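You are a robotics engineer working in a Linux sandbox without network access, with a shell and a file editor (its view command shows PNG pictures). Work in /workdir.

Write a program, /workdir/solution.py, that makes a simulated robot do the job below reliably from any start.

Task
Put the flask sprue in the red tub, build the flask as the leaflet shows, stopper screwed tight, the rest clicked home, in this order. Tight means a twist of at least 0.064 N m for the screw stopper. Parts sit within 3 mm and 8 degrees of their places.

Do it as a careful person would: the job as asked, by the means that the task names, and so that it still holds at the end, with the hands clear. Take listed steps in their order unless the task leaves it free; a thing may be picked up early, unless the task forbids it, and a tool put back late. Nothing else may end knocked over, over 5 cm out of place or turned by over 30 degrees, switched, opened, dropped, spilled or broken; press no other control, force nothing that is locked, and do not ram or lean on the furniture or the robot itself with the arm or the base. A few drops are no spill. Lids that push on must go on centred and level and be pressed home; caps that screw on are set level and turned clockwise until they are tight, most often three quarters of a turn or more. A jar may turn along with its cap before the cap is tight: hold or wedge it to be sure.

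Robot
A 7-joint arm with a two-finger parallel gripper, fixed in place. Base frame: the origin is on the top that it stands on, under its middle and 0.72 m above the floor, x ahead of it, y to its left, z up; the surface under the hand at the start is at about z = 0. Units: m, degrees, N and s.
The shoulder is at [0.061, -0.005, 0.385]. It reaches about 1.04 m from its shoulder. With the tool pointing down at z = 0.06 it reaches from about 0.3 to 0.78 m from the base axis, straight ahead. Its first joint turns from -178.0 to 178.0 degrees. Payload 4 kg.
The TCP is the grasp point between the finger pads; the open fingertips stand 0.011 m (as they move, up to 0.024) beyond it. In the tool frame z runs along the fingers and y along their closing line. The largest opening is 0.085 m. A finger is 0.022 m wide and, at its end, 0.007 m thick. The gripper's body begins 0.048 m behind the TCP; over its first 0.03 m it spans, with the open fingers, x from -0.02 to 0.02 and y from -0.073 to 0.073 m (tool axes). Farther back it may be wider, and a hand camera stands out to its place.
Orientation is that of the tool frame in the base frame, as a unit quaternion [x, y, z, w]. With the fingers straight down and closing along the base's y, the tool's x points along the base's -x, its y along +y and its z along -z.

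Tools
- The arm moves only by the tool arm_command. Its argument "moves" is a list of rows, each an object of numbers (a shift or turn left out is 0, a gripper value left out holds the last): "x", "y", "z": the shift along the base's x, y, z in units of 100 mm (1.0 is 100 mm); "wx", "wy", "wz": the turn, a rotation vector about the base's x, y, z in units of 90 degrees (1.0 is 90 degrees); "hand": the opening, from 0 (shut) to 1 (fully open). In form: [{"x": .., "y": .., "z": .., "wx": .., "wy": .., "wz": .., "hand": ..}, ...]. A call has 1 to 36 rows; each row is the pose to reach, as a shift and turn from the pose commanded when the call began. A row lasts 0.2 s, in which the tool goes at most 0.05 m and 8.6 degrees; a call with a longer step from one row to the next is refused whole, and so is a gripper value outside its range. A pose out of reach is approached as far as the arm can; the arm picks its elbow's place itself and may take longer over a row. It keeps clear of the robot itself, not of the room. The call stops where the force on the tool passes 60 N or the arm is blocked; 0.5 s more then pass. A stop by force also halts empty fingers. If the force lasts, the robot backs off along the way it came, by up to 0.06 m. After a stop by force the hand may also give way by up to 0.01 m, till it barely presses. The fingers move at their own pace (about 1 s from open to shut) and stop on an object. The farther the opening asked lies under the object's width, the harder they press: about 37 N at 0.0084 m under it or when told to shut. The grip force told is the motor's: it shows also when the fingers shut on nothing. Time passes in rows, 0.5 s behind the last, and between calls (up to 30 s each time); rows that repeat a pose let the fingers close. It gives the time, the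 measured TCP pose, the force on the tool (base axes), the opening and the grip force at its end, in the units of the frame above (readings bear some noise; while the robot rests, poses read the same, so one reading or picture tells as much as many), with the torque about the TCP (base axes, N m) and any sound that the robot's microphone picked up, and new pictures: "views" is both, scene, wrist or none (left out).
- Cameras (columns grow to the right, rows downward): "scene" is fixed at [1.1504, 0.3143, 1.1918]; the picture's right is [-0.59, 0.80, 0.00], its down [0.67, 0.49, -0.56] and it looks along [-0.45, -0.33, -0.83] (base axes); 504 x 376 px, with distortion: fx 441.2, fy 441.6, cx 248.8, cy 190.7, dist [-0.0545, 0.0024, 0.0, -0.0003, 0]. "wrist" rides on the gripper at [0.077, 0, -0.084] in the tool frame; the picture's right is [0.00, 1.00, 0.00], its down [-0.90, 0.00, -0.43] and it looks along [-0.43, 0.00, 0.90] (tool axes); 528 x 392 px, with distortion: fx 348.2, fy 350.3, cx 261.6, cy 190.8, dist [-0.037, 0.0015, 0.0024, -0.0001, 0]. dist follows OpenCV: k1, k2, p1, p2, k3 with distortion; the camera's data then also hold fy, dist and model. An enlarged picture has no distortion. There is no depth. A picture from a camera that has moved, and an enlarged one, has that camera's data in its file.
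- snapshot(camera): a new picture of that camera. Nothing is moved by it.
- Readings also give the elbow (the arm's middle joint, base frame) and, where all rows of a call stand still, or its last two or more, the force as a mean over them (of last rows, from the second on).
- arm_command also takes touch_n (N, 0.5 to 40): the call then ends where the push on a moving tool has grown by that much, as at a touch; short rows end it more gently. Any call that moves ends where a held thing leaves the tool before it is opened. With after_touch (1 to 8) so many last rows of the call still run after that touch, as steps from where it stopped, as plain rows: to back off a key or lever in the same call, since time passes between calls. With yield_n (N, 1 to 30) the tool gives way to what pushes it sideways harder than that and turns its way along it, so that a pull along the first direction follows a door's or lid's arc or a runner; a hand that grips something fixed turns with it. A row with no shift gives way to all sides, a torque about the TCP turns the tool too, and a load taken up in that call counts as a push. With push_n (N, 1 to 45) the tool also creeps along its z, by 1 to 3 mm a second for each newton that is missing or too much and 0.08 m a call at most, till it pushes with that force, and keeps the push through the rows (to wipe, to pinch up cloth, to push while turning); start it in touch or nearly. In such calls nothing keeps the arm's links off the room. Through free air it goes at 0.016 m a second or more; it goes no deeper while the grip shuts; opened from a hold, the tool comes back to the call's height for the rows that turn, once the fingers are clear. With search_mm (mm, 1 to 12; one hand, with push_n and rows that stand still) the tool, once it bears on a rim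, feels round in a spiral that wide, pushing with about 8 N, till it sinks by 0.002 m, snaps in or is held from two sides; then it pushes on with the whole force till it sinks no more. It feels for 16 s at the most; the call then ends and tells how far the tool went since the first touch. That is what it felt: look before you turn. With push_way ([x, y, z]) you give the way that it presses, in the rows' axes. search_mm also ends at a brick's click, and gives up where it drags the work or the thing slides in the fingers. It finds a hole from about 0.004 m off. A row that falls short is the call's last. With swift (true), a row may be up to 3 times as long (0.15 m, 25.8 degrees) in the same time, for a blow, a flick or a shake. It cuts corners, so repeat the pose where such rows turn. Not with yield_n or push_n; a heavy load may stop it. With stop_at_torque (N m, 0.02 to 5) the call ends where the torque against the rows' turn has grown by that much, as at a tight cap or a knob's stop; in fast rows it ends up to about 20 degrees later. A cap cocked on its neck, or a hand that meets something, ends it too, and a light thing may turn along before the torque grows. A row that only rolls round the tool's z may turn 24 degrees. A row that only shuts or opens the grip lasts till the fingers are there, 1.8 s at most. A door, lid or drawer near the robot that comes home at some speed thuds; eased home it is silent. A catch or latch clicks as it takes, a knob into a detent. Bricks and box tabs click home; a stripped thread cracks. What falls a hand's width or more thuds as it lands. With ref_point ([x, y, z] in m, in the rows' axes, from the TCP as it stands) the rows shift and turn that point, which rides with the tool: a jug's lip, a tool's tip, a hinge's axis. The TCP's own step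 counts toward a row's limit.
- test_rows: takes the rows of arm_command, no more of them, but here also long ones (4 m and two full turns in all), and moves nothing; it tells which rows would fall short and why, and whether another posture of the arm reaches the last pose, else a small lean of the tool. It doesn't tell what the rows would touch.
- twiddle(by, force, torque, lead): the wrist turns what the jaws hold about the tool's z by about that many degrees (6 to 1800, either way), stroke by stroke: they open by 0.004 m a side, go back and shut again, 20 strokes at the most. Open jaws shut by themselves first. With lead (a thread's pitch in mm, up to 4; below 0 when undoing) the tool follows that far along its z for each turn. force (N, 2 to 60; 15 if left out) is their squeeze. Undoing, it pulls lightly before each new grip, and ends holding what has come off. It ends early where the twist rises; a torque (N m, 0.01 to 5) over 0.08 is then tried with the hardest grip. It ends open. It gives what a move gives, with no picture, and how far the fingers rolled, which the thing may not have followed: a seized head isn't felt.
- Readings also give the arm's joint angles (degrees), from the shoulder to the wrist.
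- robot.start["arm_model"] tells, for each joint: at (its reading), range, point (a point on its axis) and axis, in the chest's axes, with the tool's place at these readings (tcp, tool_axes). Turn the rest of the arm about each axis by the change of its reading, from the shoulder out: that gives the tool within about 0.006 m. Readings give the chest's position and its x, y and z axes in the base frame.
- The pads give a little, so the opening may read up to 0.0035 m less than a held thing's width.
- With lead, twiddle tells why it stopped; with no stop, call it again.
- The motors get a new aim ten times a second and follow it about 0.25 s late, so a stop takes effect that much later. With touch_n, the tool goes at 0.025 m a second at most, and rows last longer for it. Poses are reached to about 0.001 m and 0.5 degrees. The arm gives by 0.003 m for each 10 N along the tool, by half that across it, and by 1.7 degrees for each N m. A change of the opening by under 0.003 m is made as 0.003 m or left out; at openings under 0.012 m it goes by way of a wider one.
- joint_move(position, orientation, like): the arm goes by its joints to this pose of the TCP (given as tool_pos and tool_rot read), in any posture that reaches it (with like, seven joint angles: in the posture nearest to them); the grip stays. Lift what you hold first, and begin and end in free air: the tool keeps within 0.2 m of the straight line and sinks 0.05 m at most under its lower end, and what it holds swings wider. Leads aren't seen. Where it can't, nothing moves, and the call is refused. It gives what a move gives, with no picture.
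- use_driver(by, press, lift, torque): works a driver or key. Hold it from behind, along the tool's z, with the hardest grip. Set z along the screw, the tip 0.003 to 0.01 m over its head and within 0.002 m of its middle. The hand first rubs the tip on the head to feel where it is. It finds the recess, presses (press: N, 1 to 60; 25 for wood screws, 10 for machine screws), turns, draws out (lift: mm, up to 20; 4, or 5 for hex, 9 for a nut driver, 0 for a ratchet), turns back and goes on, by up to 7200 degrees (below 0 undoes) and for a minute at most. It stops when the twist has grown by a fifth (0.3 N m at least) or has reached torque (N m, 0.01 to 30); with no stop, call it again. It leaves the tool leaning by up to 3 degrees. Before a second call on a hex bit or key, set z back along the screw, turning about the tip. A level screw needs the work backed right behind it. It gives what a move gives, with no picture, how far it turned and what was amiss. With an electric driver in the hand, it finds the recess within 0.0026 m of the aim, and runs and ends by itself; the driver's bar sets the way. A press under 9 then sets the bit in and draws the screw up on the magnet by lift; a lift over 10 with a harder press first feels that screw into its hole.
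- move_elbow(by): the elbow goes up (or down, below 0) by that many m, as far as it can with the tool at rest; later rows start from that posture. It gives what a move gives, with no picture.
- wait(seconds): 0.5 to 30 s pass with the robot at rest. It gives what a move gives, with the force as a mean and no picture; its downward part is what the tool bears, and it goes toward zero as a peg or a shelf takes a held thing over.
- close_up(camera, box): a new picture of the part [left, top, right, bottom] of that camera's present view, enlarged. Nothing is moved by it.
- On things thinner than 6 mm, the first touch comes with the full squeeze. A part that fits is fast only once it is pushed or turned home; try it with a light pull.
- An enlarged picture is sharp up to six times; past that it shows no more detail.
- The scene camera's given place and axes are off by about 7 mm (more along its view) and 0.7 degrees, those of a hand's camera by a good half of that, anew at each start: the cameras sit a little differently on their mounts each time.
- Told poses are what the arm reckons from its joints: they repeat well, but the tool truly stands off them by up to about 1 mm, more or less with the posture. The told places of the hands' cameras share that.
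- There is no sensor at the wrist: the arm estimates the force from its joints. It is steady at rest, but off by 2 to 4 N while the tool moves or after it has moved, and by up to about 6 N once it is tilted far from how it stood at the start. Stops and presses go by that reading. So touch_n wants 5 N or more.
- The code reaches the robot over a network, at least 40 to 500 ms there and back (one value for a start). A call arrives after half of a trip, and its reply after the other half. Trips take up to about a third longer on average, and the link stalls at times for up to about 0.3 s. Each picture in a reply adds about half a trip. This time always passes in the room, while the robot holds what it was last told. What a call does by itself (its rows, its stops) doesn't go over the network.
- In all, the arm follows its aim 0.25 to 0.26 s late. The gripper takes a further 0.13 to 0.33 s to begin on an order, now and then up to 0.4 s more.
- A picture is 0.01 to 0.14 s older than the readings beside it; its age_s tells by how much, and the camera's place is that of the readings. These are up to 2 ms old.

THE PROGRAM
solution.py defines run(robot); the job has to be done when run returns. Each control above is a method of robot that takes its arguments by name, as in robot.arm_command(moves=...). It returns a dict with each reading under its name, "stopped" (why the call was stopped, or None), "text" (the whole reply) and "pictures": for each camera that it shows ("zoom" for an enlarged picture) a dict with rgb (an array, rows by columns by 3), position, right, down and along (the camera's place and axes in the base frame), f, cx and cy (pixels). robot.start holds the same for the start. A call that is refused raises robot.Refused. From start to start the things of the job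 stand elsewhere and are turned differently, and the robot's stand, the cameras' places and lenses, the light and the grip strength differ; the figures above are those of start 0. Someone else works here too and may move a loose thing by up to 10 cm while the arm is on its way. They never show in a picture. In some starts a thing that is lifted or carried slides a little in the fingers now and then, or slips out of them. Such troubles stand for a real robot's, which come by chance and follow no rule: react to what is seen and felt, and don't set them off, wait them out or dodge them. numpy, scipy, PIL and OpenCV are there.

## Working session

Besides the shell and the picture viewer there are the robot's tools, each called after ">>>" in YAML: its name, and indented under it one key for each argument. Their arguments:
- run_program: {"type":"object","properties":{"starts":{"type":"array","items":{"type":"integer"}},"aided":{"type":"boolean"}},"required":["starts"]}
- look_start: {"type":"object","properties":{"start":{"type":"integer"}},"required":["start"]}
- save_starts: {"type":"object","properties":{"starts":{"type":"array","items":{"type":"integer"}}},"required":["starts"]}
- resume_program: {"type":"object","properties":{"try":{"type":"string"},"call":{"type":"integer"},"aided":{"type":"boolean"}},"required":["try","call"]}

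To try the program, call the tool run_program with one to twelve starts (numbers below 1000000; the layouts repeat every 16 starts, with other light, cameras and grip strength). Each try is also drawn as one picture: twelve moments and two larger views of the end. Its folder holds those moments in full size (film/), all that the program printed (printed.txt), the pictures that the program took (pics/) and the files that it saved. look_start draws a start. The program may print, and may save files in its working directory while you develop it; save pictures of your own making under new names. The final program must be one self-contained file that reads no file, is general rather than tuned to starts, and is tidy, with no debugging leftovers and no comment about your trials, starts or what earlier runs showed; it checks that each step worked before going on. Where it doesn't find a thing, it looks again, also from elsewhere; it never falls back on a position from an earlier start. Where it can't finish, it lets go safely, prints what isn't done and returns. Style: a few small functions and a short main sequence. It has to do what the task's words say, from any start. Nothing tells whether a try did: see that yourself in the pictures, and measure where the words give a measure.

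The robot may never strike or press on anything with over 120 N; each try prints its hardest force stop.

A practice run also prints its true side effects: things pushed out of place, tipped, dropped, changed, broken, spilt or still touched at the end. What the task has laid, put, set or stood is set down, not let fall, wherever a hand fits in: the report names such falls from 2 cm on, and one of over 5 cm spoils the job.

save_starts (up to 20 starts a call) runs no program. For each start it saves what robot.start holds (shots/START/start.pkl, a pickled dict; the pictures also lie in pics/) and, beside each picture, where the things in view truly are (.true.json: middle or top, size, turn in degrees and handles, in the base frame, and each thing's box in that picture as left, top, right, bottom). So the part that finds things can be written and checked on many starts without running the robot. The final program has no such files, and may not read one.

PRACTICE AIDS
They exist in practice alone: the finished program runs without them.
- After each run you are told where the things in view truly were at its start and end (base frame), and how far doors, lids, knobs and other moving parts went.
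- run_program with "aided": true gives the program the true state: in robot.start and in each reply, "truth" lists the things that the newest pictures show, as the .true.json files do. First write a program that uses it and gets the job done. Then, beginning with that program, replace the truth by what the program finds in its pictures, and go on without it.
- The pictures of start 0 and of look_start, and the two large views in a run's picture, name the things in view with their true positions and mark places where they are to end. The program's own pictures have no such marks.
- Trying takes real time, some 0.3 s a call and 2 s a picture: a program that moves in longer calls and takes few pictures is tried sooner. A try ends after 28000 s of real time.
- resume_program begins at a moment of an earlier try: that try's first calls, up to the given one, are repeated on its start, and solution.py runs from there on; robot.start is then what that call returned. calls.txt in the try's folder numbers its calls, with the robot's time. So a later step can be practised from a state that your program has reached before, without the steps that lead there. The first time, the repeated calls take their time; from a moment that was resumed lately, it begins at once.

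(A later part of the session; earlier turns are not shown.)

View /workdir/tmp/a.png

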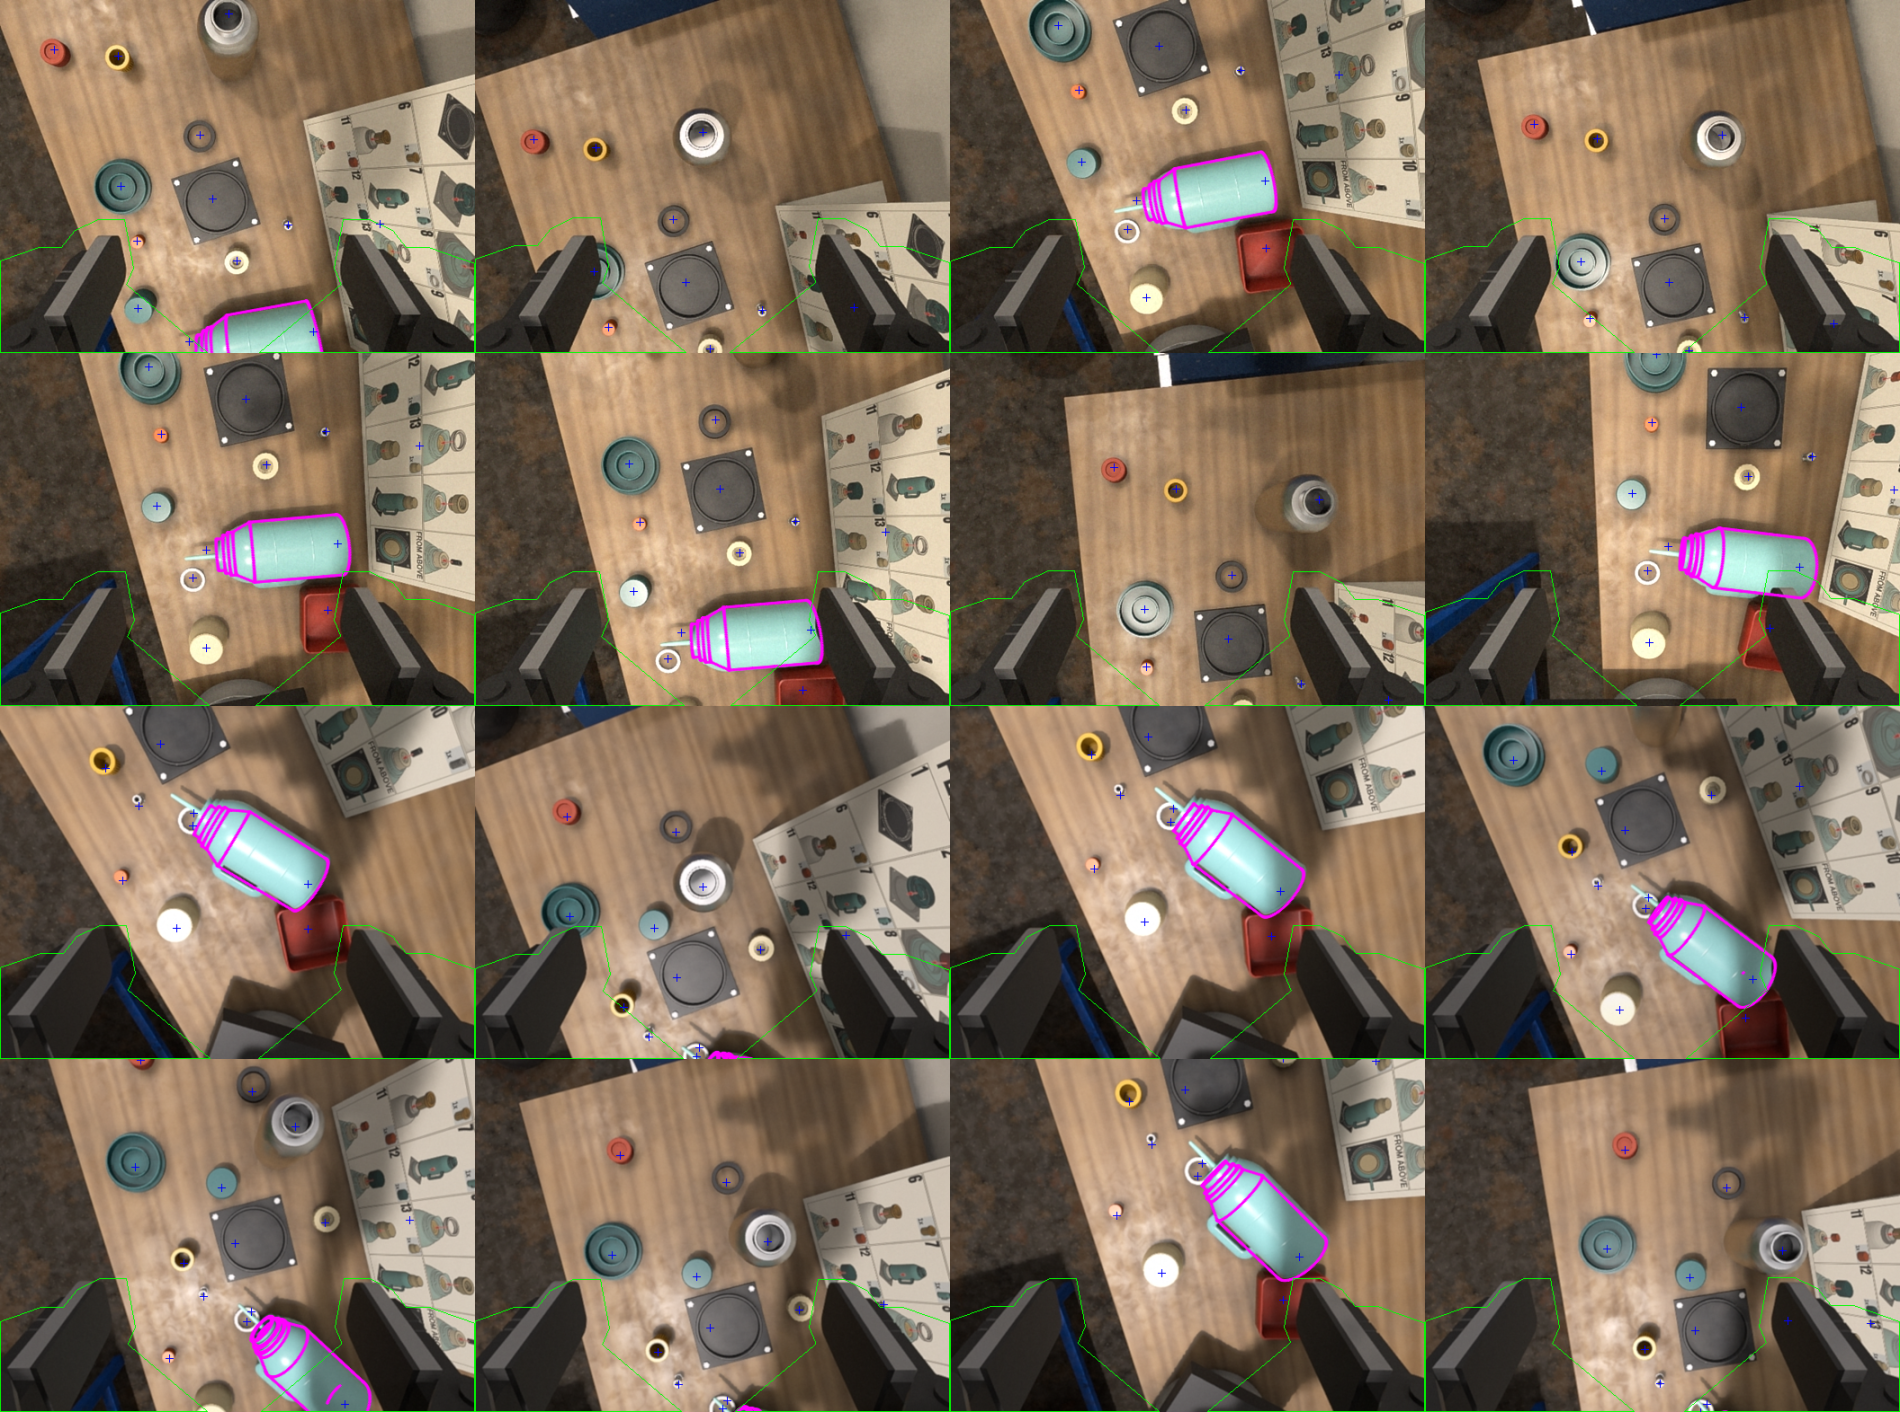

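```bash
cd /workdir; sed -n '/^def run/,$p' runs/016_start13/solution.py | cut -c1-330; cut -c1-200 runs/016_start13/printed.txt | tail -22; echo; sed -n '/^def run/,$p' runs/025_start13/solution.py | cut -c1-260;  grep -n -i -e twist -e rolled runs/025_start13/printed.txt | cut -c1-420 | head -5; sed -n '/^def run/,$p' runs/028_start13/solution.py | cut -c1-260
```

```text
def run(robot):
    a=Arm(robot); T=truth(robot.start); s=T['flask sprue']; c=np.array(s['centre']); hy=s['yaw']; u=heading(hy)
    L=25
    R=attitude(hy,L) if abs(wrap(hy-bearing(c-SHOULDER)))<90 else attitude(hy+180,-L)
    rim=np.r_[c[:2],0.195]+0.019*u; face=np.cos(np.radians(L))*u+np.sin(np.radians(L))*UP
    p=rim-0.006*face-R[:,2]*0.0244
    a.jump(p+[0,0,0.12],R); a.go(p+[0,0,0.08],R,hand=0.016); a.go(p+[0,0,0.008],R,step=0.02); show('over',a.go(p+[0,0,0.008],R,views='wrist'),'flask sprue','small flask shell'); print(p)
    show('touch',a.by([0,0,-0.02],step=0.002,touch_n=10,views='wrist'),'flask sprue','small flask shell')
    show('push',a.by([0,0,-0.003],step=0.002))
    show('close',a.go(hand=0,views='wrist'),'flask sprue','small flask shell')
    side=np.cross(UP,u)
    for i in range(8):
        rv=side*1.5; Rm=Rotation.from_rotvec(rv,degrees=True).as_matrix(); d=rim+Rm@(a.p-rim)-a.p
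        r=a.by(d,rv,turn=1,step=0.002,views='wrist'); show('bend',r,'flask sprue','small flask shell'); print('   ',r['torque'])
        if 'pop' in r['text']: break
    show('out',a.by([0,0,0.03],step=0.005,views='wrist'),'flask sprue','small flask shell')
over [0.3992, -0.1765, 0.2226] F [2.0, -0.5, -0.3] w 0.016  ([0.402, -0.177, 0.216], 165.0, 0) ([0.385, -0.173, 0.098], 165.0, 0)
[ 0.39886048 -0.17615877  0.2145782 ]
touch [0.399, -0.1763, 0.214] F [3.4, 0.6, 0.9] w 0.016 ["stopped in row 8: the force on the tool changed by as much as was asked; the commanded pose now lies on the row's line, as far along as the to
push [0.399, -0.1764, 0.2135] F [2.2, 1.0, 5.9] w 0.016 
close [0.4, -0.1766, 0.2123] F [2.3, -0.1, 4.5] w 0.0084  ([0.402, -0.177, 0.216], 166.0, 0) ([0.385, -0.173, 0.098], 166.0, 0)
bend [0.3987, -0.1766, 0.2126] F [1.9, -0.5, 2.1] w 0.0084  ([0.401, -0.177, 0.216], 166.0, 0) ([0.385, -0.173, 0.098], 166.0, 0)
    [0.18, 0.35, 0.21]
bend [0.3978, -0.1759, 0.2125] F [1.3, 0.0, 3.0] w 0.0084  ([0.4, -0.177, 0.216], 166.0, 1) ([0.384, -0.172, 0.098], 166.0, 0)
    [0.13, 0.51, 0.24]
bend [0.3975, -0.1757, 0.2123] F [1.6, -0.1, 2.6] w 0.0084 ['heard: pop'] ([0.4, -0.176, 0.216], 166.0, 2) ([0.384, -0.172, 0.098], 166.0, 1)
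    [0.17, 0.31, 0.28]
out [0.3976, -0.1762, 0.2418] F [1.6, 0.2, -1.9] w 0.0084  ([0.4, -0.177, 0.246], 166.0, 3) ([0.387, -0.173, 0.098], 166.0, 0)

def run(robot):
    arm=Arm(robot); things,c=state(arm); look(arm,things,0); yaws()
    for i in range(8):
        arm.read(robot.twiddle(by=90,force=15,torque=0.075,lead=3)); extra(arm); tell('tw',arm,things,'stopper'); yaws()
2:    ['torque: [0.02, 0.36, 0.06]', 'fingers rolled: 90.0', 'strokes: 2']
5:    ['torque: [-0.04, 0.05, 0.07]', 'fingers rolled: 90.0', 'strokes: 2']
8:    ['torque: [-0.12, 0.08, 0.1]', 'fingers rolled: 90.0', 'strokes: 2']
11:    ['torque: [0.07, 0.1, 0.02]', 'fingers rolled: 90.0', 'strokes: 2']
14:    ['torque: [0.12, 0.17, 0.11]', 'fingers rolled: 90.0', 'strokes: 2']
def run(robot):
    arm=Arm(robot); things,c=state(arm); arm.rise(0.08); jump(arm,np.array([0.600,-0.1405,0.31]),attitude(80))
    arm.move(np.array([0.600,-0.1405,0.2365]),attitude(80)); arm.move(np.array([0.600,-0.1405,0.2365]),attitude(80)); arm.grip(0.0); print('grip',tz(arm))
    for P,steps in ((0,(30,20,15,10,10,10,10)),(10,(5,5,10)),(20,(5,5,10,10))):
        if P: arm.push(P); print('push',P,tz(arm))
        for d in steps:
            roll(arm,d,**(dict(push_n=P,push_way=[0,0,-1]) if P else {})); t=re.search('torque: (.*)',arm.last).group(1); look(arm,things,0); print(P,d,'tool',round(yaw_and_lean(arm.axes)[0],1),yaws(),t,tz(arm),arm.force.tolist(),arm.position[2],arm.heard,arm.
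```

```bash
cd /workdir && ls && wc -l src/*.py dev/*.py 2>/dev/null
```

```text
build.sh
dev
pics
runs
shots
solution.py
src
start0
tmp
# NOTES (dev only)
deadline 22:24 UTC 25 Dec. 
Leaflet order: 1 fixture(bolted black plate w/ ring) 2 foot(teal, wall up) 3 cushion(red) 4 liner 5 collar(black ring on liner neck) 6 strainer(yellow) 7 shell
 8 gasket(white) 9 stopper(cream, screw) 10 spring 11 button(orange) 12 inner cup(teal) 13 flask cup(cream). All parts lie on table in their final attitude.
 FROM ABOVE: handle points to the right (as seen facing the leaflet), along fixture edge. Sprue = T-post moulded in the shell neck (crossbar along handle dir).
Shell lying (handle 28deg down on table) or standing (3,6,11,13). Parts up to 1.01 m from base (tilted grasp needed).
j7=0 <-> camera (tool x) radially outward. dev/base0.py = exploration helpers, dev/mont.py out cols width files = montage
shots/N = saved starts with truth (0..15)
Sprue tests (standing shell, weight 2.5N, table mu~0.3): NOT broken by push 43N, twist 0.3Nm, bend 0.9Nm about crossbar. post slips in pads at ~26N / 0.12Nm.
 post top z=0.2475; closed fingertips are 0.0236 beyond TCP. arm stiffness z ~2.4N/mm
Profiles mm (r,z): foot base r49 z0-8, wall 41.4-43.2 top20, floor~5, inner ring 21.8-24.2 top14.2 | cushion r20.5 chamf 19@20 dish 13@20,12@17 | liner r39, shoulder flat r27.2@155.3, neck r19 top169 inner 14.8/16.2
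 collar 27/19.4 h10 | strainer flange 19.1 z30-36,18.2@37, inner13, body14.4 | spring 6.6/4.2 h20 | inner cup 25, 23.2@30 | gasket 22/16.4 h8 | stopper r21 z11-25 recess 12.4/11.4 floor20 hole7
 button 11, 10@16 | cup 34.6 z0-22, 28.8@50, 27.1@52.  Fixture bolts at +-53.2mm (bright hex tops z~8) -> hand-eye calibration targets (need lateral offsets too).
close_up returns no readings. Real time ~0.25 s per sim s + 2 s/picture. Elbow wanders when rolling the tool in rows; joint_move(like) resets.
   73 src/00_head.py
   92 src/10_geom.py
   78 src/20_arm.py
  129 src/30_plan.py
  167 src/40_see.py
  103 src/45_find.py
   17 dev/aided.py
   47 dev/base0.py
   35 dev/cal0.py
  144 dev/exp_lib.py
   27 dev/lay.py
   35 dev/mech.py
   22 dev/mech2.py
   12 dev/mont.py
   29 dev/prof.py
    1 dev/start13.py
 1011 total
```

```bash
cd /workdir && cat src/00_head.py src/10_geom.py src/20_arm.py
```

```text
"""Take the sprue out of the flask's shell, put it in the tub and build the flask on its fixture."""
import itertools
import re
from dataclasses import dataclass

import cv2
import numpy as np
from scipy.optimize import least_squares
from scipy.spatial.transform import Rotation


class Trouble(Exception):
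    """A step did not work."""


# ---------------------------------------------------------------- the parts

# Ranges of brightness, redness and blueness, counted from those of the table.
COLOURS = {
    "wood": [(-0.9, 0.45), (-0.07, 0.08), (-0.11, 0.08)],
    "red": [(-0.9, 0.2), (0.33, 0.8), (-0.06, 0.25)],
    "orange": [(-0.6, 0.6), (0.12, 0.5), (-0.5, -0.02)],
    "yellow": [(-0.7, 0.8), (-0.15, 0.14), (-0.9, -0.22)],
    "teal": [(-1.0, 0.55), (-0.9, -0.27), (0.1, 0.35)],
    "mint": [(-0.1, 0.9), (-0.7, -0.27), (0.1, 0.35)],
    "white": [(0.3, 1.2), (-0.25, -0.08), (-0.02, 0.3)],
    "paper": [(-0.5, 0.8), (-0.22, -0.09), (0.04, 0.25)],
    "black": [(-2.5, -0.15), (-0.24, -0.08), (0.1, 0.3)],
    "steel": [(-2.5, 1.2), (-0.25, -0.1), (0.12, 0.3)],
}


@dataclass
class Part:
    """A turned part. Its section is in mm; entry and seat count from the table, all else from its underside."""
    colour: str
    section: list
    width: float            # across the place where it is gripped
    tip: float              # height of the fingertips in that grip
    entry: float            # where it first meets the flask
    seat: float             # where it is home
    aside: float = 0.0      # from its axis to the grip, if it is taken by its wall
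    snaps: bool = False

    def __post_init__(self):
        self.section = np.array(self.section) / 1000
        self.radius, self.height = self.section.max(axis=0)


PARTS = {
    "foot": Part("teal", [(0, 0), (49, 0), (49, 8), (43.2, 8), (43.2, 20), (41.4, 20), (41.4, 4), (24.2, 4),
                          (24.2, 14.2), (21.8, 14.2), (21.8, 4), (0, 4)], 0.0042, 0.010, 0.013, 0.006, aside=0.0422),
    "cushion": Part("red", [(0, 0), (20.5, 0), (20.5, 18.5), (19, 20), (13, 20), (12, 17), (0, 17)],
                    0.041, 0.012, 0.021, 0.010),
    "liner": Part("steel", [(0, 0), (39, 0), (39, 140), (27.2, 155.3), (19, 155.3), (19, 169), (16.2, 169), (14.8, 167.5),
                            (14.8, 100), (0, 100)], 0.038, 0.157, 0.031, 0.0225),
    "collar": Part("black", [(19.4, 0), (27, 0), (27, 10), (19.4, 10)], 0.0105, 0.004, 0.1915, 0.178, aside=0.0217),
    "strainer": Part("yellow", [(0, 0), (14.4, 0), (14.4, 30), (19.1, 30), (19.1, 36), (18.2, 37), (13, 37), (13, 2), (0, 2)],
                     0.038, 0.029, 0.1915, 0.1615),
    "shell": Part("mint", [(45, 0), (48.5, 0), (48.5, 140), (34.7, 168), (34.7, 176), (31, 176), (31, 184), (25.7, 184),
                           (25.7, 195), (22.5, 195), (22.5, 185), (17, 185), (17, 180), (45, 138)],
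                  0.0515, 0.185, 0.199, 0.014, snaps=True),
    "gasket": Part("white", [(16.4, 0), (22, 0), (22, 8), (16.4, 8)], 0.0092, 0.003, 0.209, 0.199, aside=0.0174, snaps=True),
    "stopper": Part("white", [(0, 0), (16, 0), (16, 11), (21, 11), (21, 25), (12.4, 25), (11.4, 24), (11.4, 20), (7, 20),
                              (7, 10), (0, 10)], 0.042, 0.015, 0.209, 0.2065),
    "spring": Part("steel", [(4.2, 0), (6.6, 0), (6.6, 20), (4.2, 20)], 0.013, 0.012, 0.226, 0.211),
    "button": Part("orange", [(0, 0), (11, 0), (11, 15), (10, 16), (0, 16)], 0.022, 0.007, 0.231, 0.220, snaps=True),
    "inner cup": Part("teal", [(0, 0), (25, 0), (25, 28.2), (23.2, 30), (0, 30)], 0.050, 0.012, 0.236, 0.209),
    "cup": Part("white", [(0, 0), (34.6, 0), (34.6, 22), (28.8, 38), (28.8, 50), (27.1, 52), (0, 52)],
                0.069, 0.009, 0.239, 0.194, snaps=True),
}


# ---------------------------------------------------------------- geometry

UP = np.array([0.0, 0.0, 1.0])
SHOULDER = np.array([0.06, 0.0, 0.385])
UPPER_ARM, FOREARM, HAND = 0.4208, 0.3143, 0.3095
CAMERA_AT = np.array([0.077, 0.0, -0.0845])
CAMERA_AXES = np.array([[0.0, -0.903, -0.43], [1.0, 0.0, 0.0], [0.0, -0.43, 0.903]])


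def turn(axis, degrees):
    axis = np.asarray(axis, float)
    return Rotation.from_rotvec(axis / np.linalg.norm(axis) * np.radians(degrees)).as_matrix()


def heading(degrees):
    return np.array([np.cos(np.radians(degrees)), np.sin(np.radians(degrees)), 0.0])


def bearing(vector):
    return np.degrees(np.arctan2(vector[1], vector[0]))


def wrap(degrees):
    return (degrees + 180.0) % 360.0 - 180.0


def attitude(yaw, lean=0.0):
    """Tool axes with a level closing line, the camera towards yaw and the fingers leaning that way."""
    out, s, c = heading(yaw), np.sin(np.radians(lean)), np.cos(np.radians(lean))
    return np.column_stack([c * out + s * UP, [out[1], -out[0], 0.0], s * out - c * UP])


def yaw_and_lean(axes):
    yaw = bearing(axes[:, 1]) + 90.0
    return yaw, np.degrees(np.arctan2(axes[:, 2] @ heading(yaw), -axes[2, 2]))


class Thing:
    """Where a thing is: the middle of its underside and its axes. Tilted by 90 degrees, its top points along its yaw."""

    def __init__(self, at, yaw=0.0, tilt=0.0, axes=None):
        self.at = np.array(at, float)
        self.axes = turn(UP, yaw) @ turn([0, 1, 0], tilt) if axes is None else axes
        self.yaw, self.lying = bearing(self.axes[:, 1]) - 90.0, abs(self.axes[2, 2]) < 0.7

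    def point(self, height):
        return self.at + height * self.axes[:, 2]


def fingertip(opening):
    """How far the fingertips stand beyond the TCP at this opening."""
    return np.sqrt(0.0575 ** 2 - (opening / 2 - 0.0057) ** 2) - 0.0328


def posture(position, axes, like=(0.0,) * 7):
    """The joint angles for this tool pose with the elbow up and the wrist turned most like that."""
    arm = position - HAND * axes[:, 2] - SHOULDER
    span = np.linalg.norm(arm)
    bend = np.arccos(np.clip((span ** 2 - UPPER_ARM ** 2 - FOREARM ** 2) / (2 * UPPER_ARM * FOREARM), -1.0, 1.0))
    lift = np.arccos(arm[2] / span) - np.arctan2(FOREARM * np.sin(bend), UPPER_ARM + FOREARM * np.cos(bend))
    local = attitude(bearing(arm), 180.0 - np.degrees(lift + bend)).T @ axes
    wrists = [np.degrees([np.arctan2(side * local[1, 2], -side * local[0, 2]),
                          side * np.arccos(np.clip(local[2, 2], -1.0, 1.0)),
                          np.arctan2(side * local[2, 1], side * local[2, 0])]) for side in (1, -1)]
    wrist = min(wrists, key=lambda angles: abs(angles[0] - like[4]))
    return np.r_[bearing(arm), np.degrees(lift), 0.0, np.degrees(bend), wrist]


def stance(joints):
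    """Tool position, tool axes, elbow and wrist at these joint angles."""
    angles = np.radians(joints) * [1, 1, -1, 1, -1, 1, -1]
    axes, points = np.eye(3), [SHOULDER]
    for length, pair in zip((UPPER_ARM, FOREARM, HAND), angles[:6].reshape(3, 2)):
        axes = axes @ Rotation.from_euler("ZY", pair).as_matrix()
        points.append(points[-1] + length * axes[:, 2])
    return points[3], axes @ turn(UP, 180.0 - joints[6]), points[1], points[2]


def within_reach(position, axes):
    """The nearest position on the same level at which the wrist is neither too far nor too near."""
    arm = position - HAND * axes[:, 2] - SHOULDER
    least, most = np.sqrt(np.maximum(np.array([0.272, 0.724]) ** 2 - arm[2] ** 2, 0.01))
    out = np.hypot(arm[0], arm[1])
    return position + heading(bearing(arm)) * (np.clip(out, least, most) - out)


def reachable(position, axes):
    """Whether the tool can take this pose and rise from it."""
    return (all(np.allclose(within_reach(p, axes), p) for p in (position, position + 0.06 * UP))
            and (np.abs(posture(position, axes)[4:]) < [150.0, 110.0, 160.0]).all())


# ---------------------------------------------------------------- the arm

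class Arm:
    """The robot's controls in metres and tool axes, with the latest readings and sounds."""

    def __init__(self, robot):
        self.robot, self.heard, self.mount, self.lens = robot, [], np.zeros(6), robot.start["pictures"]["wrist"]
        self.read(robot.start)

    def read(self, reply):
        self.position = np.array(reply["tool_pos"])
        self.axes = Rotation.from_quat(reply["tool_rot"]).as_matrix()
        self.force = np.array(reply["wrist_force"])
        self.opening, self.squeeze, self.joints = reply["grip_width"], reply["finger_force"], reply["joint angles"]
        self.stopped = reply["stopped"] or ("out of reach" if "out of reach" in reply["text"] else None)
        self.heard += re.findall(r"heard: (.*)", reply["text"])
        return reply

    def follow(self, poses, opening=None, **options):
        """Pass through the poses, one to a row. False if the arm was stopped on the way."""
        for first in range(0, len(poses), 36):
            rows = []
            for position, axes in poses[first:first + 36]:
                spin = Rotation.from_matrix(axes @ self.axes.T).as_rotvec(degrees=True)
                numbers = np.r_[(position - self.position) * 10, spin / 90].tolist()
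                rows.append(dict(zip(("x", "y", "z", "wx", "wy", "wz"), numbers)))
                if opening is not None:
                    rows[-1]["hand"] = float(np.clip(opening / 0.085, 0.0, 1.0))
            self.read(self.robot.arm_command(moves=rows, **options))
            if self.stopped:
                return False
        return True

    def move(self, position, axes=None, step=0.03, **options):
        """Go along a straight line."""
        shift = position - self.position
        spin = Rotation.from_matrix((self.axes if axes is None else axes) @ self.axes.T).as_rotvec()
        count = int(max(np.linalg.norm(shift) / step, np.degrees(np.linalg.norm(spin)) / 7.5)) + 1
        return self.follow([(self.position + shift * k, Rotation.from_rotvec(spin * k).as_matrix() @ self.axes)
                            for k in np.arange(1, count + 1) / count], **options)

    def rise(self, by, **options):
        return self.move(self.position + by * UP, **options)

    def grip(self, opening):
        self.follow([(self.position, self.axes)], opening=opening)

    def push(self, force, rows=6, **options):
        """Press straight down with this force."""
        self.follow([(self.position, self.axes)] * rows, push_n=force, push_way=[0, 0, -1], **options)

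    def swing(self, goal, near_enough=1.0):
        """Go to this posture by the joints, in short legs, so that the elbow stays up."""
        way = np.abs(goal - self.joints)
        for joints in np.linspace(self.joints, goal, int(way[:6].max() / 50) + 2)[1:] if way.max() > near_enough else ():
            position, axes = stance(joints)[:2]
            try:
                self.read(self.robot.joint_move(position=position.tolist(), like=joints.tolist(),
                                                orientation=Rotation.from_matrix(axes).as_quat().tolist()))
            except self.robot.Refused as why:
                print("REFUSED", why, self.joints, joints.round())
                self.move(position, axes)
            if self.stopped:
                return False
        return True

    def look(self, at=None, size=0.0):
        """A picture from the hand's camera, enlarged to show a ball of this size round that point."""
        rows, across = self.lens["rgb"].shape[:2]
        box = np.array([0, 0, across, rows])
        if at is not None:
            seen = (at - self.position - self.axes @ CAMERA_AT) @ self.axes @ CAMERA_AXES
            half = np.clip(self.lens["f"] * size / 2 / seen[2] / rows, 0.085, 0.5) * box[2:]
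            middle = np.clip(seen[:2] / seen[2] * self.lens["f"] + box[2:] / 2, half, box[2:] - half)
            box = np.r_[middle - half, middle + half].astype(int)
        return View(self.robot.close_up(camera="wrist", box=box.tolist())["pictures"]["zoom"], self)
```

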